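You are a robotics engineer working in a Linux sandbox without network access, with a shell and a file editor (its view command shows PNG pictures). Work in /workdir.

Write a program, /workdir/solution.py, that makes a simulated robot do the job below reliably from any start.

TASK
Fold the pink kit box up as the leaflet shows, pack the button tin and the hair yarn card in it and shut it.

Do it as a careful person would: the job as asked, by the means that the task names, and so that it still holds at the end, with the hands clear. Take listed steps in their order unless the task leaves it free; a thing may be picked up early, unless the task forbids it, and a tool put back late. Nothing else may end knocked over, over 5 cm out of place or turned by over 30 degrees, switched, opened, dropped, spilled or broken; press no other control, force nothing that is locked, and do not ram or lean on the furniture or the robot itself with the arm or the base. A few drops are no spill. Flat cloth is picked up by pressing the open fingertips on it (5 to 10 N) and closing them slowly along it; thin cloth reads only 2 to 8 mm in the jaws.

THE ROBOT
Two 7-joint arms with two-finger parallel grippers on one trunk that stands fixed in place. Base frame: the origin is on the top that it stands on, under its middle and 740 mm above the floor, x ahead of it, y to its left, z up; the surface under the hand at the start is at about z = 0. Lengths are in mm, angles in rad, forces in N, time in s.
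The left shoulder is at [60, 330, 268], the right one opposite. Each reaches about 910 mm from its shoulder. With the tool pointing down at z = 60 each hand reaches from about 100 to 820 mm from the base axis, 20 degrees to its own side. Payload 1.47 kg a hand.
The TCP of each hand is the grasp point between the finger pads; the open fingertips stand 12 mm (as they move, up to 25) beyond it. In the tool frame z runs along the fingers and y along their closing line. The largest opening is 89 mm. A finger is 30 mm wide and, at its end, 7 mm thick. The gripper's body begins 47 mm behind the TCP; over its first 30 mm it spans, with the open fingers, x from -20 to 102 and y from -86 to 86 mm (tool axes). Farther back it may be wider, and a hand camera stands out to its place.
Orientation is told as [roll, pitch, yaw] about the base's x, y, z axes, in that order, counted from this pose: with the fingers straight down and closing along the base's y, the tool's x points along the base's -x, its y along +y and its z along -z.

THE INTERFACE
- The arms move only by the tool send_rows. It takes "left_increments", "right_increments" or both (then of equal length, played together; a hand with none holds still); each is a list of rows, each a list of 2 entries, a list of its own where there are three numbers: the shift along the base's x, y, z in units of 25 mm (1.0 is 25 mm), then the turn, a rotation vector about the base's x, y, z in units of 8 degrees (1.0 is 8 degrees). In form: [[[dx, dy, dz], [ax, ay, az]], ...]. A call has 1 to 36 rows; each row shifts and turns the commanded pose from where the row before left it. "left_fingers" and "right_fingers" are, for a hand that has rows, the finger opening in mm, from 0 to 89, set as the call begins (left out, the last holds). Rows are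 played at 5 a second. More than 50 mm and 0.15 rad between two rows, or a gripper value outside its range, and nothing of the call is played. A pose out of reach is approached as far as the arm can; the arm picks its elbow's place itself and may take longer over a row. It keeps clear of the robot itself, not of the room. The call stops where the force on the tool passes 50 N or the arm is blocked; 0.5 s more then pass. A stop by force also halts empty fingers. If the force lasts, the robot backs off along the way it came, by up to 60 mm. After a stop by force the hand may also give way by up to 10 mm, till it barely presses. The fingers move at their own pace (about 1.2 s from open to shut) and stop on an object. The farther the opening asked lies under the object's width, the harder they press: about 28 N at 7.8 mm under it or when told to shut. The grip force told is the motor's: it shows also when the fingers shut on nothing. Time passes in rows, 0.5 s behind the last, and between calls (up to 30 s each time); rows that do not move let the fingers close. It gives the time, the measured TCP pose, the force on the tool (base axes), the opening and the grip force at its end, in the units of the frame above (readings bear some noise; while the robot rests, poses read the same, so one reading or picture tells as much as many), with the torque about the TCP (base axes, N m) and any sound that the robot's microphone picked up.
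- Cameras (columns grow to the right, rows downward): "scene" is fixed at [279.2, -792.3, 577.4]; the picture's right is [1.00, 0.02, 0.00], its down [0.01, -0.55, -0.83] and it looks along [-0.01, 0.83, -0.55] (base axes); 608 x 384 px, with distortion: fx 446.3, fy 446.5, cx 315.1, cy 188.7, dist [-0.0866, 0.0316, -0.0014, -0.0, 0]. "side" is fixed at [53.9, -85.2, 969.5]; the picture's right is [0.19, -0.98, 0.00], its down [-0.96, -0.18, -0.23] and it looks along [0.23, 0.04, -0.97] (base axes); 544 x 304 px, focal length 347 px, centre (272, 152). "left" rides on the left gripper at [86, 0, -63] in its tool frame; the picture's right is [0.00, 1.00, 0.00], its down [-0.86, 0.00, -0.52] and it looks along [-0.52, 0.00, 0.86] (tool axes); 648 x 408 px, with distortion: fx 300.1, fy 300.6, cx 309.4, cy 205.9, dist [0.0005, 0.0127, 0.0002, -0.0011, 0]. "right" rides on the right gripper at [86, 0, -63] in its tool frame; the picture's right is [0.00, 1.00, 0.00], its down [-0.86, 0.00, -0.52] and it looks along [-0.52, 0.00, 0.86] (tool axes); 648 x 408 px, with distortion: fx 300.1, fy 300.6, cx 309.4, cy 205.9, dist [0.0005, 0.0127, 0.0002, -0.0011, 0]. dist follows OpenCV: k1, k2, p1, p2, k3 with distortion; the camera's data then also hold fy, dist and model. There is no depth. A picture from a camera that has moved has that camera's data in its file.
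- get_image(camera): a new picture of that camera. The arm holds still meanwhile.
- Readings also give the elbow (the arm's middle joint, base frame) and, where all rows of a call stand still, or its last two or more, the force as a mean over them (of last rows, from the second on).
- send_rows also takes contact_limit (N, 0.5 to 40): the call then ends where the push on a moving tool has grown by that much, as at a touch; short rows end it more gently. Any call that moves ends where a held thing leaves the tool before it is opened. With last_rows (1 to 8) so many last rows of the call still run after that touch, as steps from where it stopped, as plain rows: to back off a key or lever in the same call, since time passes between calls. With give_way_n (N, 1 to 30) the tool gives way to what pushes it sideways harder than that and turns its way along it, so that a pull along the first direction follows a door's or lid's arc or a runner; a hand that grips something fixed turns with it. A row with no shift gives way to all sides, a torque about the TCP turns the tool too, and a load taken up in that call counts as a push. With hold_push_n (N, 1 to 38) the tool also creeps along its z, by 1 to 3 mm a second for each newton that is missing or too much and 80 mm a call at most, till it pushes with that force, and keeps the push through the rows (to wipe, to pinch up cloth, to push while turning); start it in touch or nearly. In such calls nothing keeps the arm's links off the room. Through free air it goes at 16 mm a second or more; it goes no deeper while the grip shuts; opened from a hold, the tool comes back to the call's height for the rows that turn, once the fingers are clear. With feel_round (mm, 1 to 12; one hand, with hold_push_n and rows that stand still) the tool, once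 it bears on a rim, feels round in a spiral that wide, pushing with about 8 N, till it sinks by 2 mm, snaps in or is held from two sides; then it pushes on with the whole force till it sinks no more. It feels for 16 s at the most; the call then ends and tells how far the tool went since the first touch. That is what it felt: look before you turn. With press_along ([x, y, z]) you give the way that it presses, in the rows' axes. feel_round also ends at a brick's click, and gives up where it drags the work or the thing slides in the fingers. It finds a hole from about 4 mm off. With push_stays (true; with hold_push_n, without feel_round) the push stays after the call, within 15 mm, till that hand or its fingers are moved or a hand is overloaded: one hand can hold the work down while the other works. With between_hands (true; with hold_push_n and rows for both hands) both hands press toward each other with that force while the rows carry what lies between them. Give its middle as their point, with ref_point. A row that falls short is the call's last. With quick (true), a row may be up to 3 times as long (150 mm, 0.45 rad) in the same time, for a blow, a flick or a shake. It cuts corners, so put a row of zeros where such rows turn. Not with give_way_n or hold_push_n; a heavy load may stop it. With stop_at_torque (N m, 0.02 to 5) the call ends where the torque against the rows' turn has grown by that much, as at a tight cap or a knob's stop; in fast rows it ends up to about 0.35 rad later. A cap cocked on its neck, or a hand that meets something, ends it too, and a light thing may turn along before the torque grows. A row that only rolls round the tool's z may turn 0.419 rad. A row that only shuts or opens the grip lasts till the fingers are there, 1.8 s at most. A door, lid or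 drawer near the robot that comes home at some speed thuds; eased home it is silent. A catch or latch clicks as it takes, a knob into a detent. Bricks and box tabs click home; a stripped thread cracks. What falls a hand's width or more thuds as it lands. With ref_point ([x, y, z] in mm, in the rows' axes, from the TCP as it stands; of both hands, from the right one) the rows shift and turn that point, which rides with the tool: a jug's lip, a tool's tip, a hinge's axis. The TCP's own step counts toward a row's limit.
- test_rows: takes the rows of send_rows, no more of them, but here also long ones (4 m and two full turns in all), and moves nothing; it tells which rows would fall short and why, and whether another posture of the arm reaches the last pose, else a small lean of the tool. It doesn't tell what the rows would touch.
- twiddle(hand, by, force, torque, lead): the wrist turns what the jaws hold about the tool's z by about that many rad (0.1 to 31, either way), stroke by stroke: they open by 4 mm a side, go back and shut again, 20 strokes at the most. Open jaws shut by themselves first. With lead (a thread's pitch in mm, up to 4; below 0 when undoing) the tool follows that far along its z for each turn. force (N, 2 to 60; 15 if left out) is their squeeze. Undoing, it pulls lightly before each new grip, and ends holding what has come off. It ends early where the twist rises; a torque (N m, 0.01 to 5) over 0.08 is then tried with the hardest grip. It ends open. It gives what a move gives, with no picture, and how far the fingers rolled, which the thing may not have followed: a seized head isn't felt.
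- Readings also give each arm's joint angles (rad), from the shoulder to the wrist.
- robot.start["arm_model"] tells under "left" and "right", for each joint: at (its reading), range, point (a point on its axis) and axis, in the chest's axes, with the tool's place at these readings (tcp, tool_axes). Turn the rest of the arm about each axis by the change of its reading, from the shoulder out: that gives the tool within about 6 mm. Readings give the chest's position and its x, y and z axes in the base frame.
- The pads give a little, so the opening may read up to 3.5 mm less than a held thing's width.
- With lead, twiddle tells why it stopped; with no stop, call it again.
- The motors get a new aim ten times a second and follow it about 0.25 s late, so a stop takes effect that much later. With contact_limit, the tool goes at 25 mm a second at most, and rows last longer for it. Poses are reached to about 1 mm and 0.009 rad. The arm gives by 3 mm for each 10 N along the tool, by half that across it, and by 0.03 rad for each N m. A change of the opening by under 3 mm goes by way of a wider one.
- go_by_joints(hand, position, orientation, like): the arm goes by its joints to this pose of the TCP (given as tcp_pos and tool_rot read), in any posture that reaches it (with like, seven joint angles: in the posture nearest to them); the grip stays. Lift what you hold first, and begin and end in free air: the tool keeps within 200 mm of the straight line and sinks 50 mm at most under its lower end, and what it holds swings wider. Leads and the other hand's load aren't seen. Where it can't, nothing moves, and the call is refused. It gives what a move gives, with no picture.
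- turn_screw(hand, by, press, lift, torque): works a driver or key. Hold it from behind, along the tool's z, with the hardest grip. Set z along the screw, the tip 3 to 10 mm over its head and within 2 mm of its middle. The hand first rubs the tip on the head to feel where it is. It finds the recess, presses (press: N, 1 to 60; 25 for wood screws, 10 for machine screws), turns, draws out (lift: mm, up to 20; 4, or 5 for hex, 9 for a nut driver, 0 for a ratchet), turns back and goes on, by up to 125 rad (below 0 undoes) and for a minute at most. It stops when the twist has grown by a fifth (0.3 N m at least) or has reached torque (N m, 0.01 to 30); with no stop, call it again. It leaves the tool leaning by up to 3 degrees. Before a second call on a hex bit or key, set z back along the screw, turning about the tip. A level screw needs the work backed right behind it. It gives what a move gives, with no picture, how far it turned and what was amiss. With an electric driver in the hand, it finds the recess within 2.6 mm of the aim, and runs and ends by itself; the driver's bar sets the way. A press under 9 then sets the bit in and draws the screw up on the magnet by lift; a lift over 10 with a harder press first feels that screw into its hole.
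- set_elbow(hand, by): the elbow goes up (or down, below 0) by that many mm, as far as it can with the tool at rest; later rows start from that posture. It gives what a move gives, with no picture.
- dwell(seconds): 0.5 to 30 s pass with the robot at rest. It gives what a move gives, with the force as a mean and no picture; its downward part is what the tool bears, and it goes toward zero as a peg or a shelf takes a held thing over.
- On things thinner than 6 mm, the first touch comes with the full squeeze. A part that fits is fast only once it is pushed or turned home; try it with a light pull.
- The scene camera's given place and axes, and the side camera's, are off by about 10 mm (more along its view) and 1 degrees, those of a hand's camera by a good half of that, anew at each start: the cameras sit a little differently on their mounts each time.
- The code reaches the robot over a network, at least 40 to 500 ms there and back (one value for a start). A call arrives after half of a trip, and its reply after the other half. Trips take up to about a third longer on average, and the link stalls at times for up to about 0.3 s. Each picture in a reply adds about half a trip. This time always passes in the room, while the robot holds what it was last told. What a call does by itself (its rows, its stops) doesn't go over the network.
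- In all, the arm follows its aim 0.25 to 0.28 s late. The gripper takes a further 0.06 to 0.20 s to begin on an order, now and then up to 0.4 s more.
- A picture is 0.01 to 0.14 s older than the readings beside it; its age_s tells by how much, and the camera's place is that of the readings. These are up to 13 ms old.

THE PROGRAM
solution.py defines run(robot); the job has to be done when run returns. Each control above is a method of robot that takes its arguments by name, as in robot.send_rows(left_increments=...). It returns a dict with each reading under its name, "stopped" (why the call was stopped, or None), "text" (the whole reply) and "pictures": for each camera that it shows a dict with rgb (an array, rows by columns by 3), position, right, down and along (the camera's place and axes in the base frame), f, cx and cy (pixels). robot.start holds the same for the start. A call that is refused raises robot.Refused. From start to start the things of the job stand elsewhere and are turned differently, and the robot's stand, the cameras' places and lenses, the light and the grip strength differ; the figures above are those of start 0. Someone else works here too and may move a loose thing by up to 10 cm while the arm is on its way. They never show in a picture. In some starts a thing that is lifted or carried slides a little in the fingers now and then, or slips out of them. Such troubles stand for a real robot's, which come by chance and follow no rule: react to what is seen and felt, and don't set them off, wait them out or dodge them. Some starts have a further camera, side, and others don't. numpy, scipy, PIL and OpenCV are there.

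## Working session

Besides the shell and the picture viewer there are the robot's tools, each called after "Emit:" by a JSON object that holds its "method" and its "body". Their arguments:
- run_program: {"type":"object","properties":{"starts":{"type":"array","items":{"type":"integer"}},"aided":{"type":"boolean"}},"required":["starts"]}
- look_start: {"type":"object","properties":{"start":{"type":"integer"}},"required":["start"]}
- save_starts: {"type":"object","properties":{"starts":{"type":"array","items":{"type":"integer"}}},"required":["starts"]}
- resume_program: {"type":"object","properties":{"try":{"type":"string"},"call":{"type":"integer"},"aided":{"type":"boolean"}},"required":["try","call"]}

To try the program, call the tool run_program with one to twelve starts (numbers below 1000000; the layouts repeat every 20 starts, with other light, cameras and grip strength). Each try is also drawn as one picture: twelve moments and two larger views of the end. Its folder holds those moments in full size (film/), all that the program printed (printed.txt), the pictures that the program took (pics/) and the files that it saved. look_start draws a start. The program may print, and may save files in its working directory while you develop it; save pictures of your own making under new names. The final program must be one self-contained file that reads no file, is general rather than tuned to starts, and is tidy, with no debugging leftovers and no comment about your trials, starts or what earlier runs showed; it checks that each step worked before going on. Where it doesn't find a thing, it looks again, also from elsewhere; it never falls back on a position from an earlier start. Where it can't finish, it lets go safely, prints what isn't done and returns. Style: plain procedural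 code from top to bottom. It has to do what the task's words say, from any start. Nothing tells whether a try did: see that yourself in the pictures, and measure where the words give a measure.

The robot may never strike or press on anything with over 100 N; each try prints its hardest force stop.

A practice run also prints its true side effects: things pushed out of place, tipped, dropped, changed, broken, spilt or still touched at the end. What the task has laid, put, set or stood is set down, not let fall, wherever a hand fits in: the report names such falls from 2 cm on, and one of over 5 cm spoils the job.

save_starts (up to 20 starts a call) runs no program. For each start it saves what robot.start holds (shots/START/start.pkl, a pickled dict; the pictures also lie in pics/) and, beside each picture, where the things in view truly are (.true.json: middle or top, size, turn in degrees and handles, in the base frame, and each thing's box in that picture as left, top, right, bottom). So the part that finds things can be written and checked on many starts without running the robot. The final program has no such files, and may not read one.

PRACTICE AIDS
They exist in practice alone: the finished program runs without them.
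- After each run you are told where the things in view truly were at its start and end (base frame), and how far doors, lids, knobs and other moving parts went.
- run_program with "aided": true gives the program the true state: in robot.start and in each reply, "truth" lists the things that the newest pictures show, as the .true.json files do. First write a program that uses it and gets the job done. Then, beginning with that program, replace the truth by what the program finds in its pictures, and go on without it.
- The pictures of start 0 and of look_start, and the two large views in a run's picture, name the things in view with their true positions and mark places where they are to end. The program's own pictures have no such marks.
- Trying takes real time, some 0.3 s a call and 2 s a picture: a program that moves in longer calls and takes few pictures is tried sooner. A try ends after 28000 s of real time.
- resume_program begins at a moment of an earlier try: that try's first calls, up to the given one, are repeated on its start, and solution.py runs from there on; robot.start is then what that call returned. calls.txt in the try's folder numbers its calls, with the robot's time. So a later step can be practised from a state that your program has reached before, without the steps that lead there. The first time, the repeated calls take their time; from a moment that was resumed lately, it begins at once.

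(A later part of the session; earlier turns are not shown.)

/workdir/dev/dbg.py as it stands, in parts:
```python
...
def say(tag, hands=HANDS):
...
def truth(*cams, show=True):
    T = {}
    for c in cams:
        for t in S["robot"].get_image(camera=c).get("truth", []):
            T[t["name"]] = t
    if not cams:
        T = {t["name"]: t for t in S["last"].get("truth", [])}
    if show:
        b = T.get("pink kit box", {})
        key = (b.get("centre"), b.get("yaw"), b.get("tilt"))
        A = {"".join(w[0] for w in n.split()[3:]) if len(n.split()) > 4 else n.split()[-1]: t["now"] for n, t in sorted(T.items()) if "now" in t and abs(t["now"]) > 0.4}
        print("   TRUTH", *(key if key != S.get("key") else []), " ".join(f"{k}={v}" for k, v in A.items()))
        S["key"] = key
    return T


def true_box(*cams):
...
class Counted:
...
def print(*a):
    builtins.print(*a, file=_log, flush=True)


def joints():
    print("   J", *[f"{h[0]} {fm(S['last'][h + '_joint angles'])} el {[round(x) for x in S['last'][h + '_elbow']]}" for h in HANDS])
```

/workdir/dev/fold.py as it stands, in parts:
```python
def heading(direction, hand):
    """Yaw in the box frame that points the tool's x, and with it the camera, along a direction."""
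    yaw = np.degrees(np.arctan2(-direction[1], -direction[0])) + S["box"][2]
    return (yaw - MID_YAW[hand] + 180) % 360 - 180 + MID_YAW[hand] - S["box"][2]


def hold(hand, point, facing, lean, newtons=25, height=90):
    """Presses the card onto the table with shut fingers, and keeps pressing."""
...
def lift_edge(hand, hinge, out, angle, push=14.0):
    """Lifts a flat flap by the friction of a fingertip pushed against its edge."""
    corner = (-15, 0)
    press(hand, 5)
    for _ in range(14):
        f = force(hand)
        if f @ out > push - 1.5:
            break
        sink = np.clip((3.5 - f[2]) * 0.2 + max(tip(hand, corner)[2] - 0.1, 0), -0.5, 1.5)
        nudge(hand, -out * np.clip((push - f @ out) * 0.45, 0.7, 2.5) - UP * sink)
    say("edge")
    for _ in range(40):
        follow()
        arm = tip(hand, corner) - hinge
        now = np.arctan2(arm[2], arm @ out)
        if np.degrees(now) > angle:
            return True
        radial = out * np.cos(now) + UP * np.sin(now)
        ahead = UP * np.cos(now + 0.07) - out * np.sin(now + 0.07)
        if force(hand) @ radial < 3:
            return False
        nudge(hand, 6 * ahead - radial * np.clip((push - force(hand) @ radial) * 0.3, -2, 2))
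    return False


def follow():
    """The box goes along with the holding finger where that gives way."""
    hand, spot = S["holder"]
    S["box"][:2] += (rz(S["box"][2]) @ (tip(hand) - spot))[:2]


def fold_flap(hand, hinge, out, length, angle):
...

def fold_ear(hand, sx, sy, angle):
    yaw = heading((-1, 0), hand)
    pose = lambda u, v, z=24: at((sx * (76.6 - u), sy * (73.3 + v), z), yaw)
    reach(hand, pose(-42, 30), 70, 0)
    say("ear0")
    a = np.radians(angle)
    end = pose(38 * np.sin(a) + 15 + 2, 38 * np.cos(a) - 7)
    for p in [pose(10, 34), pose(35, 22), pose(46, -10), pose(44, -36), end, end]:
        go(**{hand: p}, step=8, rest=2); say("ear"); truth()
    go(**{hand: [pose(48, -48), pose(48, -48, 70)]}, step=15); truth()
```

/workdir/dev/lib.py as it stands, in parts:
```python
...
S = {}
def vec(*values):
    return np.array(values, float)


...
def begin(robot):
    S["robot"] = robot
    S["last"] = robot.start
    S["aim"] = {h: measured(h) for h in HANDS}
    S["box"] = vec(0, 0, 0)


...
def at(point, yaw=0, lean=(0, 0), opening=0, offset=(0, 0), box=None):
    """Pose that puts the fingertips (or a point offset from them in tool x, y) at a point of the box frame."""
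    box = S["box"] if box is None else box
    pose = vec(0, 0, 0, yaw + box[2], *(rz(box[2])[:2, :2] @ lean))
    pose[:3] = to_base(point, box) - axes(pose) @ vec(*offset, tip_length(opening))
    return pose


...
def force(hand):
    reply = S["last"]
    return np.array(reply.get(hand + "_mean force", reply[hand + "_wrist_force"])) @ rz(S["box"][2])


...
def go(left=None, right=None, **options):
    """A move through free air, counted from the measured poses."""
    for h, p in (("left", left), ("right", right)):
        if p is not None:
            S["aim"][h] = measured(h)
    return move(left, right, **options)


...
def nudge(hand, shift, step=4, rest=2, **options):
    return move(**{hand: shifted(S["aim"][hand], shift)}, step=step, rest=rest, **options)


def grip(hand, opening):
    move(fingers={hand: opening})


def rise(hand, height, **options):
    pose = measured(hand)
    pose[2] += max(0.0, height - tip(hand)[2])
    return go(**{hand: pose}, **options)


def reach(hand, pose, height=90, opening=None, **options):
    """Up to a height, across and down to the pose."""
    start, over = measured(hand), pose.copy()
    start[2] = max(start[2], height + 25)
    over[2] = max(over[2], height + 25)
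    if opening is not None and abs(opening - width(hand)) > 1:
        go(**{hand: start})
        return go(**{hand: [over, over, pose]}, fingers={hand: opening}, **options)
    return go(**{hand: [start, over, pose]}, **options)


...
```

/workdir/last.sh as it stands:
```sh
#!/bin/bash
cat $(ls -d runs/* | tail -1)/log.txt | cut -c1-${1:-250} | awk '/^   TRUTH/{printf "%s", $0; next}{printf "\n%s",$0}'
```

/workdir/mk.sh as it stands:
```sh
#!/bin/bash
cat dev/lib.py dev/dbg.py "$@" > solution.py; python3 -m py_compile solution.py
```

```bash
cd /workdir && ./last.sh
```

```text
   TRUTH [283.0, -113.0, 2.0] 166.0 0 
   BOX 283.0 -112.6 -14.6
[4] hold | l -39.1 0.1 4.6 e 1.0 0.2 -7.4 F -4.1 6.5 20.8  
[18] edge | l -38.9 -1.4 5.2 e 1.2 -1.2 -6.9 F -4.7 5.8 26.1 | r 139.4 0.8 0.3 e 7.8 0.7 2.8 F 14.6 -0.1 1.3     TRUTH [282.0, -115.0, 2.0] 166.0 0 ls=20.6
[27] up | l -39.1 -0.0 4.9 e 0.0 -2.0 -7.2 F -5.6 3.2 25.7 | r 92.1 -0.3 35.2 e 0.4 -0.3 -1.2 F 3.8 1.2 -1.1     TRUTH ls=92.9
[28] over | l -39.1 -0.0 4.9 e 0.1 -2.1 -7.2 F -5.6 4.3 26.3 | r 77.6 -0.0 32.9 e 0.3 -0.1 0.4 F 2.9 -0.5 0.6     TRUTH ls=115.2
[29] over | l -39.0 0.1 4.9 e 0.2 -2.1 -7.2 F -6.0 4.2 26.2 | r 66.9 0.8 26.4 e 0.2 0.9 0.7 F 4.0 -1.3 1.7     TRUTH lbe=-0.7 lfe=-0.7 ls=134.6
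[30] over | l -39.1 0.1 4.9 e 0.2 -2.1 -7.2 F -5.9 4.4 26.1 | r 63.6 0.7 23.2 e 1.6 0.7 2.7 F 5.5 -1.3 9.6     TRUTH [282.0, -115.0, 1.0] 166.0 0 lbe=-13.7 lfe=-13.7 ls=141.5
[31] over | l -39.1 0.1 4.9 e 0.2 -2.1 -7.2 F -6.2 4.1 25.6 | r 62.2 0.8 21.1 e 0.1 0.7 0.6 F 4.9 -1.4 11.3     TRUTH lbe=-22.0 lfe=-22.0 ls=144.5   TRUTH [282.0, -115.0, 2.0] 166.0 0 lbe=-7.4 lfe=-7.4 ls=80.7
True   TRUTH [283.0, -114.0, 2.0] 166.0 0 lbe=-7.4 lfe=-7.4 ls=80.7
   BOX 282.8 -114.4 -14.3
   J l 0.2 -0.0 1.0 2.6 0.8 0.2 -3.0 el [76, 280, 564] r 1.5 -0.3 -1.0 2.5 -0.3 0.8 1.1 el [101, -391, 557]
[38] hold | r 40.7 0.9 4.8 e 0.5 0.7 -7.2 F -5.3 -5.9 22.2  
[54] edge | l -132.9 -1.7 0.2 e -8.3 -1.7 -0.3 F -13.2 -0.1 4.9 | r 46.2 2.8 4.8 e 5.7 2.4 -7.3 F 0.8 -1.2 23.1     TRUTH [292.0, -114.0, 2.0] 166.0 0 lbe=-7.4 lfe=-7.4 ls=80.6 rs=26.5
[63] up | l -93.5 0.2 36.6 e -1.9 0.2 0.2 F -2.9 -1.3 -0.4 | r 40.6 1.0 4.6 e 9.0 2.7 -7.5 F 5.7 -0.7 24.2     TRUTH lbe=-7.4 lfe=-7.4 ls=80.6 rs=89.7
[64] over | l -77.8 0.3 31.8 e -0.4 0.3 -0.7 F -3.4 0.1 -0.4 | r 40.7 0.9 4.6 e 9.0 2.7 -7.5 F 4.0 -0.6 25.2     TRUTH lbe=-7.4 lfe=-7.4 ls=80.6 rs=114.7
[65] over | l -65.6 -0.4 27.1 e 1.1 -0.4 1.4 F -3.7 0.2 1.1 | r 40.7 0.9 4.6 e 9.0 2.7 -7.5 F 4.0 -1.0 24.2     TRUTH lbe=-7.4 lfe=-7.4 ls=80.6 rs=134.3
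[66] over | l -62.1 -0.1 23.6 e -0.2 -0.1 3.1 F -5.9 2.5 8.9 | r 40.7 0.9 4.6 e 9.0 2.7 -7.5 F 4.4 -1.1 24.2     TRUTH [292.0, -114.0, 1.0] 166.0 0 lbe=-7.4 lfe=-7.4 ls=80.6 rbe=-13.4 rfe=-13.4 rs=141.3
[67] over | l -61.5 -0.6 22.2 e 0.4 -0.7 1.7 F -3.5 2.7 10.7 | r 40.7 0.9 4.6 e 9.0 2.7 -7.5 F 4.0 -0.8 24.3     TRUTH lbe=-7.4 lfe=-7.4 ls=80.6 rbe=-19.4 rfe=-19.5 rs=143.4   TRUTH [292.0, -114.0, 2.0] 166.0 0 lbe=-7.4 lfe=-7.3 ls=80.6 rbe=-5.5 rfe=-5.5 rs=80.2
True   TRUTH [288.0, -115.0, 2.0] 166.0 0 lbe=-7.4 lfe=-7.3 ls=80.6 rbe=-5.5 rfe=-5.5 rs=80.0
   BOX 288.0 -115.1 -13.9
   J l 0.1 0.1 1.2 2.3 -0.2 0.8 -2.0 el [108, 277, 554] r 1.4 -0.7 -1.1 2.9 -0.3 0.5 0.9 el [70, -503, 506]
[71] SIDES DONE | l -99.1 3.0 98.8 e -0.1 -1.2 -1.2 F -0.2 1.3 0.7 | r 35.2 -0.7 92.2 e -8.4 -2.5 -7.7 F -0.3 0.5 -0.3  
[73] hold | r 46.5 -224.9 6.1 e 1.6 0.2 -5.9 F -8.7 -1.9 26.1  
[74] ear0 | l 118.7 103.2 23.4 e 0.3 -0.1 -0.6 F 0.1 0.0 -0.1 | r 46.7 -224.9 6.1 e 1.8 0.1 -5.9 F -9.8 -0.6 29.1  
[75] ear | l 66.7 107.4 26.3 e 0.0 0.2 2.3 F 2.3 0.8 0.7 | r 47.4 -225.0 6.2 e 2.5 0.1 -5.8 F -7.5 -1.7 28.2     TRUTH [286.0, -115.0, 2.0] 167.0 0 fw=-1.2 lbe=-7.3 lfe=37.0 ls=94.5 rfe=-5.5 wt=0.6
[76] ear | l 40.8 96.2 22.8 e -0.9 0.8 -1.2 F 0.5 1.6 0.7 | r 49.1 -225.6 5.8 e 4.1 -0.5 -6.1 F -6.9 -1.7 30.0     TRUTH [277.0, -117.0, 2.0] 169.0 0 fw=-1.0 iw=0.6 lbe=-7.3 lfe=69.8 ls=92.3 rfe=-5.5 wt=1.3
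[77] ear | l 31.2 63.3 24.7 e 0.8 0.0 0.7 F -0.2 1.0 0.0 | r 49.1 -225.6 5.8 e 4.1 -0.5 -6.1 F -6.5 -1.6 30.4     TRUTH iw=0.6 lbe=-7.3 lfe=129.3 ls=78.8 rfe=-5.5 rs=79.8 wt=1.3
[78] ear | l 32.7 36.6 24.0 e 0.0 -0.6 0.0 F -0.7 0.1 0.1 | r 49.2 -225.6 5.8 e 4.2 -0.5 -6.1 F -6.8 -2.1 29.8     TRUTH iw=0.6 lbe=-7.3 lfe=154.1 ls=75.7 rfe=-5.5 rs=79.8 wt=1.3
[79] ear | l 40.2 33.3 23.8 e -0.5 -0.3 -0.2 F -0.5 -0.2 -0.1 | r 49.2 -225.6 5.8 e 4.2 -0.5 -6.1 F -6.7 -1.4 30.0     TRUTH iw=0.6 lbe=-7.3 lfe=162.5 ls=72.4 rs=79.8 wt=1.3
[80] ear | l 40.9 33.2 24.1 e 0.4 -0.2 0.1 F -0.1 0.3 0.4 | r 49.3 -225.6 5.8 e 4.2 -0.5 -6.1 F -6.6 -1.7 30.0     TRUTH iw=0.6 lbe=-7.3 lfe=163.3 ls=72.3 rs=79.8 wt=1.3   TRUTH lbe=-7.3 lfe=93.0 ls=71.5 rfe=-5.5 rs=79.8 wt=1.3
[82] CUT | l -115.9 107.4 43.5 e -144.7 81.5 -26.4 F -1.6 -0.4 6.6 stopped in row 8 (left hand): the force on the tool passed its limit a ['stops so far: 1, the hardest at 50 N']
[82] ear0 | l -115.9 107.4 43.5 e 0.0 0.0 0.0 F -1.6 -0.4 6.6 | r 50.0 -225.9 7.0 e 4.9 -0.7 -4.9 F -1.4 -0.3 3.9 stopped in row 8 (left hand): the force on the tool passed its limit a 
[83] ear | l -66.0 102.2 31.1 e 0.4 -5.2 7.1 F -11.4 5.2 37.5 | r 50.9 -226.0 6.9 e 5.7 -0.9 -5.0 F 1.1 -1.2 3.6     TRUTH [283.0, -127.0, 3.0] 169.0 1 bw=-4.4 fw=1.2 iw=0.6 lbe=-7.3 lfe=92.6 lid=2.8 lf=1.3 rfe=-1.6 rs=137.9 wt=0.9
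[84] CUT | l -55.3 99.7 32.8 e 10.7 -2.4 1.7 F -0.1 0.3 5.6 stopped in row 3 (left hand): the force on the tool passed its limit a ['stops so far: 2, the hardest at 60 N']
[84] ear | l -55.3 99.7 32.8 e 0.0 0.0 0.0 F -0.1 0.3 5.6 | r 50.7 -226.1 7.2 e 5.5 -0.9 -4.7 F 0.3 0.1 1.4 stopped in row 3 (left hand): the force on the tool passed its limit a    TRUTH [290.0, -133.0, 3.0] 167.0 1 bw=-3.0 fw=0.9 iw=0.6 lbe=-7.3 lfe=92.5 lid=1.7 lf=1.3 rfe=-1.3 rs=136.0 wt=0.7
[85] ear | l -30.1 63.1 31.4 e 0.4 -0.3 7.4 F -4.2 6.7 25.6 | r 51.1 -226.2 7.4 e 5.8 -1.0 -4.5 F 0.6 -0.1 1.2     TRUTH [302.0, -175.0, 3.0] 166.0 1 bw=-3.5 fw=1.1 iw=0.6 lbe=-7.3 lfe=92.5 lid=2.0 lf=1.3 rbe=-6.2 rfe=-1.5 rs=137.3 wt=0.6
[86] ear | l -27.0 38.5 31.0 e 5.2 1.2 7.0 F -1.7 13.8 39.3 | r 51.2 -226.3 7.8 e 5.9 -1.1 -4.1 F 0.5 -0.5 1.6     TRUTH [301.0, -199.0, 3.0] 167.0 1 bw=-4.2 fw=1.2 iw=0.6 lbe=-7.3 lfe=92.4 lid=2.6 rbe=-6.2 rfe=-1.6 rs=137.7 wt=0.9
[87] ear | l -32.1 30.1 30.7 e 8.1 -3.1 6.7 F 9.8 10.7 45.0 | r 51.1 -226.3 8.0 e 5.8 -1.1 -3.9 F 0.0 -0.4 1.4     TRUTH [296.0, -205.0, 3.0] 168.0 1 bw=-4.7 fw=1.3 iw=0.6 lbe=-7.3 lfe=92.4 lid=2.9 rbe=-6.2 rfe=-1.7 rs=137.6 wt=1.3
[88] CUT | l -32.3 29.1 32.8 e -0.5 -0.8 2.0 F -0.4 0.1 3.8 stopped in row 2 (left hand): the force on the tool passed its limit a ['stops so far: 3, the hardest at 60 N']
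[88] ear | l -32.3 29.1 32.8 e 0.0 0.0 0.0 F -0.4 0.1 3.8 | r 51.0 -226.3 7.4 e 5.8 -1.2 -4.5 F -0.1 0.2 0.4 stopped in row 2 (left hand): the force on the tool passed its limit a    TRUTH [296.0, -206.0, 2.0] 168.0 1 bw=-2.6 fw=0.7 iw=0.6 lbe=-7.3 lfe=92.3 lid=1.8 rbe=-6.1 rfe=-1.1 rs=135.9 wt=0.6   TRUTH [300.0, -212.0, 2.0] 167.0 0 bw=-2.0 fw=0.5 iw=0.6 lbe=-7.3 lfe=92.3 lid=1.5 rbe=-6.1 rfe=-3.6 rs=80.2
[90] ear0 | l -118.2 -104.8 25.6 e 0.5 -1.4 1.6 F 0.1 0.1 -0.2 | r 51.0 -226.1 7.3 e 5.8 -1.0 -4.6 F -0.2 -0.4 0.0  
[91] ear | l -67.6 -106.2 24.1 e -1.0 1.2 0.1 F -0.0 -0.0 -0.2 | r 51.1 -226.2 7.3 e 5.8 -1.1 -4.6 F -0.2 -0.0 -0.1     TRUTH bw=-2.0 fw=0.5 lbe=-7.3 ls=71.5 lid=1.5 lf=1.2 rbe=-6.1 rfe=-3.6 rs=80.2
[92] ear | l -40.3 -95.7 23.1 e 1.3 -0.6 -0.9 F 0.0 0.2 0.2 | r 51.1 -226.3 7.3 e 5.8 -1.1 -4.6 F -0.2 -0.0 0.3     TRUTH [326.0, -217.0, 2.0] 162.0 0 bw=-0.9 lbe=-7.3 ls=71.5 lid=0.7 lf=1.2 rbe=-6.1 rfe=-3.6 rs=80.6
[93] ear | l -30.7 -63.6 24.9 e -0.3 -0.2 0.9 F -0.3 -0.4 -0.0 | r 51.1 -226.3 7.3 e 5.8 -1.1 -4.6 F -0.2 -0.0 0.1     TRUTH [334.0, -217.0, 2.0] 161.0 0 bw=-0.9 lbe=-7.3 ls=71.5 lid=0.7 lf=1.2 rbe=-6.1 rfe=-3.6 rs=80.2
[94] ear | l -33.3 -37.1 23.3 e -0.7 0.2 -0.7 F -0.1 0.1 -0.2 | r 51.1 -226.3 7.3 e 5.8 -1.1 -4.6 F -0.3 -0.1 -0.0     TRUTH bw=-0.9 iw=0.6 lbe=-7.3 lid=0.7 lf=1.2 rbe=-6.1 rfe=-3.6 rs=80.2
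[95] ear | l -39.5 -33.1 23.9 e 1.1 0.2 -0.1 F -0.0 0.4 0.1 | r 51.1 -226.2 7.3 e 5.8 -1.1 -4.6 F -0.2 0.1 0.1     TRUTH bw=-0.9 lbe=-7.3 ls=71.5 lid=0.7 lf=1.2 rbe=-6.1 rfe=-3.7 rs=80.2
[96] ear | l -40.3 -32.8 23.6 e 0.3 0.6 -0.4 F -0.0 0.3 0.1 | r 51.1 -226.2 7.3 e 5.8 -1.1 -4.6 F -0.3 0.0 -0.2     TRUTH bw=-0.9 lbe=-7.3 ls=71.5 lid=0.7 lf=1.2 rbe=-6.1 rfe=-3.7 rs=80.2   TRUTH bw=-0.9 lbe=-7.3 ls=71.5 lid=0.7 lf=1.2 rbe=-6.1 rfe=-3.7 rs=80.2
[98] ear0 | l 117.8 -103.5 23.9 e -0.7 -0.3 -0.1 F -0.0 -0.8 0.9 | r 51.1 -226.2 7.3 e 5.8 -1.1 -4.6 F -0.0 0.9 0.7  
[99] ear | l 68.4 -107.0 24.3 e 1.8 0.2 0.3 F 0.0 0.2 0.1 | r 51.1 -226.2 7.3 e 5.8 -1.1 -4.6 F 0.1 -0.3 0.1     TRUTH bw=-0.9 lbe=-7.3 lfe=92.3 ls=71.5 lid=0.7 lf=1.2 rbe=-6.1 rfe=-3.7 rs=80.2
[100] ear | l 40.8 -95.7 24.1 e -0.8 -0.5 0.1 F 0.2 0.0 0.2 | r 51.1 -226.2 7.3 e 5.8 -1.1 -4.6 F -0.2 -0.2 0.3     TRUTH bw=-0.9 lbe=-7.3 lfe=92.3 ls=71.5 lid=0.7 lf=1.2 rbe=-6.1 rfe=-3.7 rs=80.2
[101] ear | l 30.9 -63.4 23.8 e 0.3 0.1 -0.2 F 0.2 0.0 0.2 | r 51.1 -226.3 7.3 e 5.8 -1.1 -4.6 F -0.1 -0.3 -0.1     TRUTH bw=-0.9 lbe=-7.3 lfe=92.3 ls=71.5 lid=0.7 rbe=-6.1 rfe=-3.7 rs=80.2
[102] ear | l 31.8 -37.1 24.0 e -0.8 0.2 0.0 F -0.0 0.0 -0.1 | r 51.0 -226.1 7.3 e 5.8 -1.0 -4.6 F 0.3 0.0 0.2     TRUTH bw=-0.9 iw=0.6 lbe=-7.3 lfe=92.3 lid=0.7 rbe=-6.1 rfe=-3.7 rs=80.1
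[103] ear | l 40.4 -33.0 24.2 e -0.1 0.3 0.2 F -0.0 0.2 -0.2 | r 51.1 -226.2 7.3 e 5.8 -1.1 -4.6 F -0.0 0.1 0.1     TRUTH bw=-0.9 iw=0.6 lbe=-7.3 lfe=92.3 lid=0.7 rbe=-6.1 rfe=-3.7 rs=80.1
[104] ear | l 40.4 -33.2 24.3 e -0.2 0.4 0.3 F -0.0 -0.1 0.2 | r 51.1 -226.2 7.3 e 5.8 -1.1 -4.6 F -0.1 -0.2 0.1     TRUTH bw=-0.9 iw=0.6 lbe=-7.3 lfe=92.3 lid=0.7 rbe=-6.1 rfe=-3.7 rs=80.1   TRUTH bw=-0.9 iw=0.6 lbe=-7.3 lfe=92.3 lid=0.7 rbe=-6.1 rfe=-3.7 rs=80.1   TRUTH bw=-0.9 iw=0.6 lbe=-7.3 lfe=92.3 lid=0.7 rbe=-6.1 rfe=-3.7 rs=80.1
   BOX 333.6 -216.8 -19.6
   J l 0.3 0.5 0.9 1.9 -0.5 1.0 -2.0 el [214, 241, 508] r 0.8 -0.9 -1.0 2.8 -0.6 1.2 0.6 el [-46, -508, 481]
```

```bash
cd /workdir && python3 - <<'E'
s=open('dev/fold.py').read()
i=s.index('def fold_ear')
s=s[:i]+'''def fold_ear(hand, sx, sy, angle):
    yaw = heading((-1, 0), hand)
    pose = lambda u, v, z=14, lean=0: at((sx * (76.6 - u), sy * (73.3 + v), z), yaw, (lean, 0))
    lean = 20 if (sx, sy) == (-1, -1) else 0
    follow()
    reach(hand, pose(-44 - lean / 2, 30, 20, lean), 75, 0)
    say("ear0")
    a = np.radians(angle)
    end = pose(36 * np.sin(a) + 15 + 4, 36 * np.cos(a) - 6)
    for p in [pose(10 - lean / 2, 34, 20, lean), pose(35, 22, 16, lean / 2), pose(46, -10), pose(44, -34), end]:
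        go(**{hand: p}, step=8, rest=2); say("ear"); truth()
    go(**{hand: [pose(52, -44), pose(52, -44, 75)]}, step=15); truth()


def carry_box(target):
    """Moves the box by its raised far side."""
    start = S["box"].copy()
    yaw = heading((0, 1), "right")
    pose = lambda z, opening, box=start: at((78, 0, z), yaw, opening=opening, box=box)
    reach("right", pose(16, 45), 75, 45)
    grip("right", 0); say("gripped"); truth()
    go(right=[pose(16, 3, start + (target - start) * t) for t in np.linspace(0, 1, 5)], step=15, swing=4); say("moved")
    S["box"] = target.copy()
    grip("right", 45)
    rise("right", 80)
'''
s=s.replace("over[2] = max(over[2], height + 25)","XX")
open('dev/fold.py','w').write(s)
s=open('dev/lib.py').read()
s=s.replace("return go(**{hand: [start, over, pose]}, **options)","return go(**{hand: [start, over, over, pose]}, **options)")
open('dev/lib.py','w').write(s)
E
cat > dev/m1.py <<'E'


def run(robot):
    begin(Counted(robot))
    true_box('side')
    hold("left", (-40, 0), (-1, 0), (-8, 25))
    print(fold_flap("right", (76.6, 0), (1, 0), 47.4, 146))
    rise("right", 100); rise("left", 100)
    reach("left", at((-144, 60, 100), 0))
    true_box('side'); joints()
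    carry_box(vec(290, -100, 0))
    true_box('side'); joints()
    hold("right", (40, 0), (1, 0), (8, -25))
    print(fold_flap("left", (-76.6, 0), (-1, 0), 47.4, 146))
    rise("left", 100); rise("right", 100)
    true_box('side'); joints()
    say("SIDES DONE")
    hold("right", (0, -45), (-1, 0), (15, -20), 30)
    fold_ear("left", 1, 1, 150)
    fold_ear("left", -1, 1, 150)
    rise("right", 100); reach("right", at((100, -100, 100), 0))
    true_box('side'); joints()
    hold("left", (10, 45), (-1, 0), (5, 25), 30)
    fold_ear("right", 1, -1, 150)
    fold_ear("right", -1, -1, 150); joints()
    rise("left", 100); reach("left", at((0, 190, 100), 90))
    true_box('side'); joints()
    say("EARS DONE")
E
./mk.sh dev/fold.py dev/m1.py
```

```text
(no output)
```

Emit:
{"method": "run_program", "body": {"starts": [7], "aided": true}}

```text
start 7: the program ran to its end; ended at 238 s after 114 calls; force stops 0; side effects: none; picture: runs/015_start7/film.png
truly, at the start (base frame, mm): pink kit box middle [283.0, -113.0, 2.0], turned 166.0 degrees; button tin middle [521.0, 6.0, 10.0], turned 100.0 degrees; pink kit box inside top [283.0, -114.0, 3.0], turned 166.0 degrees; hair yarn card middle [473.0, -210.0, 10.0], turned -64.0 degrees; kit box leaflet middle [678.0, -223.0, 133.0], turned -99.0 degrees; pink kit box inner wall middle [322.0, 36.0, 2.0], turned to 0.0 degrees (shut 90.0, open 0.0); pink kit box wall top middle [315.0, 11.0, 2.0], turned to -0.0 degrees (shut 90.0, open 0.0); pink kit box left lid wing middle [321.0, -327.0, 2.0], turned to 0.0 degrees (shut 90.0, open 0.0); pink kit box left front ear middle [406.0, -38.0, 2.0], turned to -0.0 degrees (shut 90.0, open 0.0); thumb nut middle [440.0, 184.0, 8.0], turned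 -99.0 degrees; pink kit box front wall middle [308.0, -15.0, 2.0], turned to -0.0 degrees (shut 90.0, open 0.0); thread guide ring middle [315.0, 189.0, 6.0], turned -99.0 degrees; pink kit box left back ear middle [355.0, -234.0, 2.0], turned to 0.0 degrees (shut 90.0, open 0.0); thick mast rod middle [445.0, 275.0, 54.0], turned -99.0 degrees; spool pin middle [390.0, 283.0, 40.0], turned -99.0 degrees; white mast rod middle [499.0, 266.0, 53.0], turned -99.0 degrees
truly, at the end (base frame, mm): pink kit box middle [301.0, -99.0, 2.0], turned -180.0 degrees; button tin middle [521.0, 6.0, 10.0], turned 100.0 degrees; pink kit box inside top [301.0, -101.0, 3.0], turned -180.0 degrees; hair yarn card middle [473.0, -210.0, 10.0], turned -64.0 degrees; pink kit box right back ear middle [244.0, -175.0, 31.0], turned to 84.5 degrees (shut 90.0, open 0.0); pink kit box right side middle [219.0, -100.0, 24.0], turned to 74.6 degrees (shut 90.0, open 0.0); pink kit box left back ear middle [360.0, -176.0, 31.0], turned to 81.4 degrees (shut 90.0, open 0.0); pink kit box back wall middle [302.0, -200.0, 2.0], turned to -0.0 degrees (shut 90.0, open 0.0); pink kit box right front ear middle [246.0, -23.0, 32.0], turned to 83.1 degrees (shut 90.0, open 0.0); pink kit box inner wall middle [301.0, 54.0, 2.0], turned to -0.0 degrees (shut 90.0, open 0.0); pink kit box left side middle [384.0, -99.0, 24.0], turned to 73.7 degrees (shut 90.0, open 0.0); pink kit box wall top middle [301.0, 28.0, 2.0], turned to 0.0 degrees (shut 90.0, open 0.0); pink kit box left front ear middle [356.0, -21.0, 32.0], turned to 79.6 degrees (shut 90.0, open 0.0); thread guide ring middle [315.0, 189.0, 6.0], turned -99.0 degrees; pink kit box front wall middle [301.0, 1.0, 2.0], turned to 0.1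 degrees (shut 90.0, open 0.0); pink kit box lid middle [302.0, -295.0, 2.0], turned to 0.0 degrees (shut 90.0, open 0.0)
truly, parts that move: pink kit box inner wall turns from 90 (shut) to 0 (open) degrees: 0 at the start, 0 to 0 on the way, -0 at the end; pink kit box wall top turns from 90 (shut) to 0 (open) degrees: -0 at the start, -0 to 0.1 on the way, 0 at the end; pink kit box left lid wing turns from 90 (shut) to 0 (open) degrees: 0 at the start, 0 to 0 on the way, 0 at the end; pink kit box left front ear turns from 90 (shut) to 0 (open) degrees: -0 at the start, -21.4 to 151.5 on the way, 79.6 at the end; pink kit box front wall turns from 90 (shut) to 0 (open) degrees: -0 at the start, -0 to 0.1 on the way, 0.1 at the end; pink kit box left back ear turns from 90 (shut) to 0 (open) degrees: 0 at the start, -21.4 to 150 on the way, 81.4 at the end; pink kit box right side turns from 90 (shut) to 0 (open) degrees: -0 at the start, -0 to 144.5 on the way, 74.6 at the end; pink kit box right front ear turns from 90 (shut) to 0 (open) degrees: -0 at the start, -22.5 to 152.2 on the way, 83.1 at the end
```

```bash
cd /workdir && ./last.sh
```

```text
   TRUTH [283.0, -113.0, 2.0] 166.0 0 
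   BOX 283.0 -112.6 -14.6
[4] hold | l -39.2 0.1 4.6 e 0.9 0.3 -7.4 F -4.1 6.4 20.7  
[16] edge | l -39.8 -1.5 4.9 e 0.4 -1.3 -7.1 F -5.0 4.6 24.1 | r 138.5 1.0 0.4 e 6.1 0.9 2.3 F 12.8 -0.6 -0.1     TRUTH [282.0, -115.0, 2.0] 166.0 0 ls=23.3
[25] up | l -39.1 0.1 5.0 e -0.3 -1.8 -7.0 F -6.4 3.3 24.9 | r 92.5 -0.3 37.4 e 0.8 -0.4 1.0 F 3.6 0.6 1.0     TRUTH ls=91.8
[26] over | l -39.2 0.1 5.0 e -0.3 -1.8 -7.0 F -5.9 4.1 24.0 | r 77.0 -0.9 33.1 e -0.2 -0.9 0.6 F 3.5 -1.0 0.4     TRUTH ls=115.5
[27] over | l -39.2 0.1 5.0 e -0.3 -1.9 -7.0 F -5.7 3.6 23.7 | r 67.9 0.5 25.5 e 1.3 0.4 -0.2 F 2.6 -0.7 3.0     TRUTH ls=134.3
[28] over | l -39.2 0.1 5.0 e -0.3 -1.9 -7.0 F -5.3 3.3 23.7 | r 64.6 0.6 22.5 e 2.4 0.6 2.0 F 7.7 -3.5 8.1     TRUTH [282.0, -115.0, 1.0] 166.0 0 lbe=-13.3 lfe=-13.3 ls=141.3
[29] over | l -39.2 0.1 5.0 e -0.3 -1.9 -7.0 F -5.8 3.6 24.0 | r 63.5 0.8 21.3 e 1.3 0.9 0.8 F 9.9 -2.6 7.4     TRUTH lbe=-20.6 lfe=-20.6 ls=144.0   TRUTH [282.0, -115.0, 2.0] 166.0 0 lbe=-6.5 lfe=-6.4 ls=80.7
True   TRUTH [282.0, -114.0, 2.0] 166.0 0 lbe=-6.5 lfe=-6.4 ls=80.7
   BOX 282.4 -113.9 -14.1
   J l 0.2 -0.4 1.1 2.6 0.5 0.8 -2.4 el [-36, 308, 548] r 1.5 -0.3 -1.0 2.5 -0.4 0.8 1.1 el [101, -394, 556]
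[37] gripped | l -144.3 60.9 99.5 e 0.3 0.6 -0.5 F -0.0 -0.2 0.0 | r 79.1 -0.1 15.1 e 1.2 0.0 0.3 F 0.1 0.0 0.1 w2.9 g25.2     TRUTH [285.0, -115.0, 2.0] 166.0 0 lbe=-6.5 lfe=-6.4 ls=89.6
[38] moved | l -144.3 60.9 99.6 e 0.3 0.6 -0.4 F -0.1 -0.9 0.5 | r 78.6 35.3 15.2 e -1.1 1.0 -0.8 F -0.8 -0.7 0.5 w2.9 g24.9     TRUTH [291.0, -99.0, 2.0] 180.0 0 lbe=-6.5 lfe=-6.4 ls=80.7
   BOX 290.6 -98.6 -0.2
   J l 0.2 -0.4 1.1 2.6 0.5 0.8 -2.4 el [-36, 308, 548] r 2.0 -0.4 -1.4 2.5 -0.6 0.8 -0.5 el [157, -407, 538]
[44] hold | r 38.0 0.7 4.8 e -2.1 0.6 -7.1 F -6.4 -5.2 22.3  
[59] edge | l -131.9 -0.7 0.2 e -6.2 -0.7 0.5 F -12.5 0.2 3.3 | r 44.0 2.2 4.6 e 3.6 2.1 -7.4 F 1.0 -0.5 24.4     TRUTH [300.0, -98.0, 2.0] -179.0 0 lbe=-6.4 lfe=-6.4 ls=80.6 rs=24.3
[68] up | l -93.5 -3.2 36.8 e -1.9 -3.1 0.4 F -2.9 0.4 1.9 | r 38.0 0.7 4.5 e 6.4 2.0 -7.5 F 4.1 -0.2 24.8     TRUTH lbe=-6.4 lfe=-6.4 ls=80.6 rs=89.0
[69] over | l -78.6 -0.8 32.6 e -1.1 -0.7 0.1 F -3.8 -1.7 0.2 | r 37.9 0.6 4.5 e 6.3 2.0 -7.5 F 4.4 -0.4 25.2     TRUTH lbe=-6.4 lfe=-6.4 ls=80.6 rs=112.3
[70] over | l -66.1 0.3 26.0 e 0.6 0.3 0.3 F -4.2 -0.9 2.2 | r 38.0 0.7 4.5 e 6.3 2.0 -7.5 F 4.3 -0.2 25.0     TRUTH [300.0, -98.0, 1.0] -179.0 0 lbe=-6.4 lfe=-6.4 ls=80.6 rbe=-0.9 rfe=-0.9 rs=134.7
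[71] over | l -62.7 0.4 22.7 e -0.7 0.3 2.2 F -8.2 2.8 7.6 | r 38.0 0.7 4.5 e 6.3 2.0 -7.5 F 4.2 0.0 25.2     TRUTH lbe=-6.4 lfe=-6.4 ls=80.6 rbe=-14.1 rfe=-14.2 rs=141.6
[72] over | l -61.6 0.2 21.2 e 0.3 0.2 0.7 F -6.3 3.3 9.6 | r 38.0 0.7 4.5 e 6.3 2.0 -7.5 F 4.2 -0.1 25.2     TRUTH lbe=-6.4 lfe=-6.4 ls=80.6 rbe=-21.7 rfe=-21.8 rs=144.3   TRUTH [300.0, -98.0, 2.0] -179.0 0 lbe=-6.4 lfe=-6.4 ls=80.6 rbe=-6.8 rfe=-6.8 rs=80.9
True   TRUTH [296.0, -98.0, 2.0] -179.0 0 lbe=-6.4 lfe=-6.4 ls=80.6 rbe=-6.8 rfe=-6.8 rs=80.8
   BOX 296.1 -98.5 0.8
   J l -0.6 -0.3 1.9 2.3 0.3 0.8 -2.1 el [17, 236, 546] r 1.6 -0.5 -1.2 2.7 -0.1 0.6 0.5 el [106, -464, 530]
[76] SIDES DONE | l -96.1 4.3 99.9 e 0.6 -0.1 -0.1 F 0.4 -0.3 -1.0 | r 31.8 0.8 91.6 e -9.1 -0.3 -8.3 F 0.6 -0.1 0.5  
[78] hold | r 2.4 -47.4 6.4 e 2.1 -2.5 -5.6 F -5.7 -6.8 25.7  
[79] ear0 | l 119.5 102.9 19.9 e -1.0 -0.5 -0.1 F 0.7 0.1 0.0 | r 2.6 -47.1 6.3 e 2.3 -2.3 -5.7 F -6.4 -5.9 30.7  
[80] ear | l 66.7 107.6 18.8 e 0.1 0.3 -1.2 F 0.5 0.3 -0.2 | r 2.7 -47.0 6.3 e 2.4 -2.2 -5.7 F -5.3 -4.7 30.4     TRUTH [297.0, -97.0, 1.0] -179.0 0 lbe=-6.4 lfe=45.3 ls=90.8 rbe=-6.8 rfe=-6.8 rs=80.8
[81] ear | l 42.2 93.6 17.2 e 0.6 -1.7 1.2 F -0.2 0.8 0.1 | r 2.7 -47.0 6.3 e 2.4 -2.2 -5.7 F -4.8 -4.6 30.1     TRUTH lbe=-6.4 lfe=83.6 ls=89.2 rbe=-6.8 rfe=-6.8 rs=80.8
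[82] ear | l 30.7 63.9 13.4 e 0.1 0.6 -0.6 F -0.1 0.5 -0.1 | r 2.8 -46.9 6.3 e 2.5 -2.1 -5.7 F -5.0 -4.4 30.2     TRUTH lbe=-6.4 lfe=121.7 ls=84.3 rbe=-6.8 rfe=-6.8 rs=80.8
[83] ear | l 32.7 39.9 13.9 e 0.1 0.6 -0.1 F -0.6 0.1 -0.4 | r 2.9 -46.9 6.3 e 2.6 -2.1 -5.7 F -4.6 -4.3 29.7     TRUTH lbe=-6.4 lfe=143.7 ls=78.2 rbe=-6.8 rfe=-6.8 rs=80.8
[84] ear | l 39.0 35.8 13.8 e -0.6 -0.4 -0.2 F -0.7 0.4 -0.4 | r 2.9 -46.9 6.3 e 2.6 -2.1 -5.7 F -4.8 -4.4 29.9     TRUTH lbe=-6.4 lfe=151.5 ls=76.4 rbe=-6.8 rfe=-6.8 rs=80.7   TRUTH lbe=-6.4 lfe=82.3 ls=75.0 rbe=-6.8 rfe=-6.8 rs=80.7
[86] ear0 | l -122.7 103.4 20.2 e -2.2 0.1 0.2 F 0.3 0.4 0.7 | r 2.5 -47.3 6.1 e 2.8 -1.7 -5.9 F -4.2 -4.0 30.4  
[87] ear | l -64.7 106.8 20.3 e 1.9 -0.5 0.3 F -0.6 0.2 0.0 | r 2.5 -47.2 6.1 e 2.8 -1.7 -5.9 F -3.8 -3.3 29.8     TRUTH lbe=-6.4 lfe=82.3 ls=75.0 rbe=-6.8 rfe=46.7 rs=90.3
[88] ear | l -42.4 95.1 16.0 e -0.9 -0.2 0.0 F -0.1 0.1 -0.2 | r 2.6 -47.1 6.1 e 2.9 -1.6 -5.9 F -4.0 -3.1 29.8     TRUTH lbe=-6.4 lfe=82.3 ls=75.0 rbe=-6.8 rfe=80.8 rs=90.6
[89] ear | l -30.4 63.0 14.0 e 0.2 -0.3 0.0 F -0.1 0.4 0.0 | r 2.7 -47.1 6.1 e 3.0 -1.6 -5.9 F -3.9 -3.0 29.2     TRUTH lbe=-6.4 lfe=82.3 ls=75.0 rbe=-6.8 rfe=122.5 rs=83.2
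[90] ear | l -32.2 39.9 13.2 e 0.5 0.5 -0.8 F 0.5 -0.1 0.1 | r 2.7 -47.1 6.1 e 3.0 -1.6 -5.9 F -3.9 -2.7 29.9     TRUTH lbe=-6.4 lfe=82.3 ls=75.0 rbe=-6.8 rfe=144.4 rs=79.7
[91] ear | l -39.1 36.3 14.7 e 0.5 0.1 0.7 F 0.4 0.1 0.0 | r 2.8 -47.1 6.1 e 3.1 -1.6 -5.9 F -3.5 -2.9 29.3     TRUTH [298.0, -97.0, 1.0] -179.0 0 lbe=-6.4 lfe=82.3 ls=75.0 rbe=-6.8 rfe=152.2 rs=75.0   TRUTH lbe=-6.4 lfe=82.3 ls=75.0 rbe=-6.8 rfe=83.3 rs=70.9   TRUTH [298.0, -97.0, 2.0] -179.0 0 lbe=-6.4 lfe=82.3 ls=75.0 rbe=-6.8 rfe=83.2 rs=70.9
   BOX 297.7 -97.5 1.0
   J l -0.9 -0.3 2.0 2.3 0.4 0.8 -2.4 el [30, 215, 543] r 1.8 -1.0 -1.3 2.5 -1.0 1.3 -2.0 el [175, -552, 429]
[97] hold | l 12.6 44.2 3.9 e 2.2 -0.8 -8.1 F -5.8 7.3 24.6  
[98] ear0 | l 12.7 44.1 3.9 e 2.3 -0.9 -8.1 F -7.5 8.5 29.3 | r 121.9 -102.5 17.9 e 1.3 0.8 -2.1 F 0.3 0.5 0.1  
[99] ear | l 12.8 43.8 3.9 e 2.4 -1.1 -8.1 F -7.1 6.9 29.1 | r 65.8 -108.0 21.1 e -0.8 -0.7 1.1 F 0.4 -0.8 0.3     TRUTH [300.0, -99.0, 2.0] -180.0 0 lbe=61.0 lfe=79.7 ls=75.8 rbe=-6.8 rfe=83.2 rs=70.9
[100] ear | l 12.9 43.7 3.9 e 2.5 -1.2 -8.1 F -6.2 6.4 29.3 | r 41.4 -95.4 15.9 e -0.1 -0.0 -0.1 F -0.5 -0.4 0.3     TRUTH [301.0, -99.0, 2.0] -180.0 0 lbe=84.6 lfe=79.6 ls=75.3 rbe=-6.8 rfe=83.2 rs=70.9
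[101] ear | l 13.1 43.6 3.9 e 2.7 -1.3 -8.1 F -6.2 6.0 28.5 | r 30.6 -62.9 14.3 e -0.1 0.4 0.3 F -0.4 -0.4 0.2     TRUTH lbe=121.1 lfe=79.6 ls=75.6 rbe=-6.8 rfe=83.2 rs=70.9
[102] ear | l 13.0 43.6 4.0 e 2.6 -1.3 -8.0 F -5.7 5.7 28.7 | r 32.2 -38.3 13.4 e -0.4 0.9 -0.6 F -0.6 0.6 0.1     TRUTH lbe=142.8 lfe=79.6 ls=74.5 rbe=-6.8 rfe=83.2 rs=70.9
[103] ear | l 13.0 43.5 4.0 e 2.6 -1.4 -8.0 F -5.9 5.5 28.5 | r 40.1 -37.7 14.0 e 0.4 -1.7 0.0 F -0.5 -0.4 0.4     TRUTH [301.0, -100.0, 2.0] -180.0 0 lbe=150.0 lfe=79.6 ls=73.7 rbe=-6.8 rfe=83.2 rs=70.9   TRUTH lbe=81.4 lfe=79.6 ls=73.7 rbe=-6.8 rfe=83.2 rs=70.9
[105] ear0 | l 12.7 44.1 3.9 e 2.8 -1.6 -8.1 F -6.5 5.7 30.4 | r -130.8 -102.5 21.4 e -0.1 0.9 1.3 F 0.8 0.1 0.9  
[106] ear | l 13.0 44.0 3.9 e 3.0 -1.7 -8.1 F -5.5 5.9 30.7 | r -76.3 -108.0 18.6 e 0.3 -0.7 -1.4 F -0.6 -0.9 0.5     TRUTH lbe=81.4 lfe=79.6 ls=73.7 rbe=41.5 rfe=83.2 rs=91.8
[107] ear | l 13.1 43.9 3.9 e 3.1 -1.8 -8.1 F -5.6 5.8 30.6 | r -42.3 -95.4 15.9 e -0.8 -0.0 -0.1 F 0.1 -0.4 0.3     TRUTH lbe=81.4 lfe=79.6 ls=73.7 rbe=82.1 rfe=83.2 rs=90.9
[108] ear | l 13.3 43.8 3.9 e 3.3 -1.9 -8.1 F -5.6 5.6 30.5 | r -30.5 -62.8 13.8 e 0.2 0.4 -0.2 F 0.2 -0.4 0.1     TRUTH lbe=81.4 lfe=79.6 ls=73.7 rbe=124.5 rfe=83.2 rs=83.4
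[109] ear | l 13.4 43.7 3.9 e 3.4 -2.0 -8.1 F -5.4 5.1 30.3 | r -32.3 -40.0 13.9 e 0.3 -0.7 -0.1 F 0.5 -0.1 0.1     TRUTH lbe=81.4 lfe=79.6 ls=73.7 rbe=146.7 rfe=83.2 rs=79.8
[110] ear | l 13.4 43.7 3.9 e 3.4 -2.0 -8.1 F -5.4 5.0 29.4 | r -39.8 -36.9 14.6 e -0.1 -0.8 0.6 F 0.3 -0.1 0.1     TRUTH lbe=81.4 lfe=79.6 ls=73.7 rbe=154.8 rfe=83.2 rs=75.4   TRUTH lbe=81.4 lfe=79.6 ls=73.7 rbe=84.5 rfe=83.1 rs=74.6
   J l -0.0 0.4 0.9 2.6 0.3 0.0 -2.6 el [214, 292, 521] r 2.0 -1.1 -1.2 2.7 -1.1 1.2 -1.6 el [202, -537, 425]   TRUTH [301.0, -99.0, 2.0] -180.0 0 lbe=81.4 lfe=79.6 ls=73.7 rbe=84.5 rfe=83.1 rs=74.6
   BOX 301.4 -99.5 0.2
   J l -1.8 0.4 2.6 2.7 -0.2 0.8 -0.6 el [72, 394, 560] r 2.0 -1.1 -1.2 2.7 -1.1 1.2 -1.6 el [204, -539, 425]
[114] EARS DONE | l -7.3 192.6 102.4 e -1.6 1.4 2.4 F -0.2 0.1 -0.1 | r -26.9 -27.7 73.9 e 0.3 0.8 -1.1 F -0.1 0.0 -0.2  
```

```bash
cd /workdir && python3 - <<'E'
s=open('dev/fold.py').read()
s=s.replace('''        nudge(hand, 6 * ahead - radial * np.clip((push - force(hand) @ radial) * 0.3, -2, 2))
''','''        nudge(hand, 6 * ahead - radial * np.clip((push - force(hand) @ radial) * 0.3, -2, 2))
        if S.get("verbose"): say(f"arc {np.degrees(now):.0f}", [hand]); truth()
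''').replace("if force(hand) @ radial < 3:","if force(hand) @ radial < 0.2 * push:")
open('dev/fold.py','w').write(s)
s=open('dev/dbg.py').read()
s=s.replace('''        print("   TRUTH", *(key if key != S.get("key") else []), " ".join(f"{k}={v}" for k, v in A.items()))
''','''        old = S.get("angles", {})
        print("   TRUTH", *(key if key != S.get("key") else []), " ".join(f"{k}={v}" for k, v in A.items() if abs(v - old.get(k, 0)) > 0.6))
        S["angles"] = {**old, **{k: v for k, v in A.items() if abs(v - old.get(k, 0)) > 0.6}}
''').replace(' and abs(t["now"]) > 0.4}','}')
open('dev/dbg.py','w').write(s)
E
cat > dev/m2.py <<'E'


def run(robot):
    begin(Counted(robot, 114))
    true_box('side')
    S["verbose"] = 1
    hold("right", (0, -20), (-1, 0), (15, -20), 30)
    yaw = heading((0, 1), "left")
    pose = lambda y, z: at((0, y, z), yaw, offset=(-15, 0))
    reach("left", pose(181, 3), 60, 0)
    print(lift_edge("left", vec(0, 76.7, 1.5), vec(0, 1, 0), 42, 7))
    nudge("left", (0, 30, 10), step=10); truth()
    rise("left", 100)
    truth('side', 'scene')
E
./mk.sh dev/fold.py dev/m2.py
```

```text
(no output)
```

Emit:
{"method": "resume_program", "body": {"try": "015_start7", "call": 114, "aided": true}}

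```text
start 7: the program ran to its end; ended at 281 s after 27 calls; force stops 0; side effects: kit box is still touched; picture: runs/016_start7/film.png
truly, at the start (base frame, mm): pink kit box middle [283.0, -113.0, 2.0], turned 166.0 degrees; button tin middle [521.0, 6.0, 10.0], turned 100.0 degrees; pink kit box inside top [283.0, -114.0, 3.0], turned 166.0 degrees; hair yarn card middle [473.0, -210.0, 10.0], turned -64.0 degrees; kit box leaflet middle [678.0, -223.0, 133.0], turned -99.0 degrees; pink kit box inner wall middle [322.0, 36.0, 2.0], turned to 0.0 degrees (shut 90.0, open 0.0); pink kit box wall top middle [315.0, 11.0, 2.0], turned to -0.0 degrees (shut 90.0, open 0.0); pink kit box left lid wing middle [321.0, -327.0, 2.0], turned to 0.0 degrees (shut 90.0, open 0.0); pink kit box left front ear middle [406.0, -38.0, 2.0], turned to -0.0 degrees (shut 90.0, open 0.0); thumb nut middle [440.0, 184.0, 8.0], turned -99.0 degrees; pink kit box front wall middle [308.0, -15.0, 2.0], turned to -0.0 degrees (shut 90.0, open 0.0); thread guide ring middle [315.0, 189.0, 6.0], turned -99.0 degrees; pink kit box left back ear middle [355.0, -234.0, 2.0], turned to 0.0 degrees (shut 90.0, open 0.0); thick mast rod middle [445.0, 275.0, 54.0], turned -99.0 degrees; spool pin middle [390.0, 283.0, 40.0], turned -99.0 degrees; white mast rod middle [499.0, 266.0, 53.0], turned -99.0 degrees
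truly, at the end (base frame, mm): pink kit box middle [301.0, -99.0, 1.0], turned -180.0 degrees; button tin middle [521.0, 6.0, 10.0], turned 100.0 degrees; pink kit box inside top [301.0, -100.0, 3.0], turned -180.0 degrees; hair yarn card middle [473.0, -210.0, 10.0], turned -64.0 degrees; pink kit box left back ear middle [360.0, -176.0, 32.0], turned to 81.7 degrees (shut 90.0, open 0.0); pink kit box back wall middle [302.0, -199.0, 2.0], turned to 0.2 degrees (shut 90.0, open 0.0); pink kit box right back ear middle [245.0, -175.0, 31.0], turned to 84.2 degrees (shut 90.0, open 0.0); pink kit box left side middle [385.0, -98.0, 24.0], turned to 72.3 degrees (shut 90.0, open 0.0); pink kit box right side middle [219.0, -99.0, 24.0], turned to 75.3 degrees (shut 90.0, open 0.0); pink kit box left front ear middle [357.0, -20.0, 33.0], turned to 79.7 degrees (shut 90.0, open 0.0); pink kit box right front ear middle [247.0, -22.0, 32.0], turned to 83.0 degrees (shut 90.0, open 0.0); pink kit box front wall middle [301.0, 2.0, 2.0], turned to 1.0 degrees (shut 90.0, open 0.0); pink kit box inner wall middle [301.0, 55.0, 2.0], turned to -1.0 degrees (shut 90.0, open 0.0); pink kit box wall top middle [301.0, 28.0, 2.0], turned to -0.9 degrees (shut 90.0, open 0.0); thread guide ring middle [315.0, 189.0, 6.0], turned -99.0 degrees; pink kit box lid middle [302.0, -294.0, 2.0], turned to -0.2 degrees (shut 90.0, open 0.0)
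truly, parts that move: pink kit box inner wall turns from 90 (shut) to 0 (open) degrees: 0 at the start, -1 to 12.3 on the way, -1 at the end; pink kit box wall top turns from 90 (shut) to 0 (open) degrees: -0 at the start, -0.9 to 13.4 on the way, -0.9 at the end; pink kit box left lid wing turns from 90 (shut) to 0 (open) degrees: 0 at the start, 0 to 0 on the way, 0 at the end; pink kit box left front ear turns from 90 (shut) to 0 (open) degrees: -0 at the start, -20.1 to 151.3 on the way, 79.7 at the end; pink kit box front wall turns from 90 (shut) to 0 (open) degrees: -0 at the start, -0 to 14.4 on the way, 1 at the end; pink kit box left back ear turns from 90 (shut) to 0 (open) degrees: 0 at the start, -20.1 to 150.4 on the way, 81.7 at the end; pink kit box right side turns from 90 (shut) to 0 (open) degrees: -0 at the start, -0 to 144.4 on the way, 75.3 at the end; pink kit box right front ear turns from 90 (shut) to 0 (open) degrees: -0 at the start, -21.9 to 152.3 on the way, 83 at the end
```

```bash
cd /workdir && ./last.sh
```

```text
   TRUTH [300.0, -99.0, 2.0] 180.0 0 lbe=81.8 lfe=79.7 ls=72.3 rbe=84.2 rfe=83.0 rs=75.3
   BOX 300.4 -99.5 -0.2
[117] hold | r -0.3 -19.1 6.0 e -0.6 0.7 -6.0 F -4.1 -5.0 24.8  
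[128] edge | l -0.5 191.1 0.0 e -0.5 3.8 -0.8 F 0.1 10.5 8.3 | r 0.2 -18.6 6.0 e -0.1 1.2 -6.0 F -3.9 -4.6 28.7  
[129] arc -1 | l -1.3 190.4 3.9 e -0.9 3.0 -2.9 F 2.9 5.5 -0.1     TRUTH [301.0, -99.0, 1.0] -180.0 0 fw=2.1
[130] arc 1 | l -1.4 190.0 9.9 e -1.0 3.6 -2.8 F 1.5 6.1 -0.1     TRUTH fw=3.9 iw=1.6 wt=2.0
[131] arc 5 | l -1.5 189.1 15.7 e -0.9 4.0 -2.9 F 1.3 6.3 0.2     TRUTH fw=5.5 iw=3.3 wt=3.9
[132] arc 8 | l -1.7 188.0 21.3 e -1.1 4.4 -3.2 F 1.4 6.4 0.8     TRUTH fw=7.3 iw=4.9 wt=5.6
[133] arc 12 | l -1.6 186.0 27.7 e -0.9 4.2 -2.5 F 0.2 7.0 1.3     TRUTH fw=8.5 iw=7.7 wt=8.5
[134] arc 15 | l -1.6 183.8 33.0 e -0.9 4.0 -2.9 F 0.9 7.5 1.2     TRUTH fw=10.1 iw=9.2 wt=10.1
[135] arc 19 | l -1.6 180.9 39.5 e -0.8 3.2 -1.9 F -0.1 6.0 1.4     TRUTH fw=12.7 iw=10.7 wt=11.8
[136] arc 23 | l -1.8 178.2 44.3 e -0.9 3.4 -2.4 F -0.6 6.4 1.9     TRUTH fw=14.4 iw=12.3 wt=13.4
[137] arc 26 | l -1.2 171.0 50.2 e -0.5 -0.3 -1.6 F -0.0 0.1 0.2     TRUTH fw=1.0 iw=-1.0 wt=-0.9
False   TRUTH    TRUTH 
```

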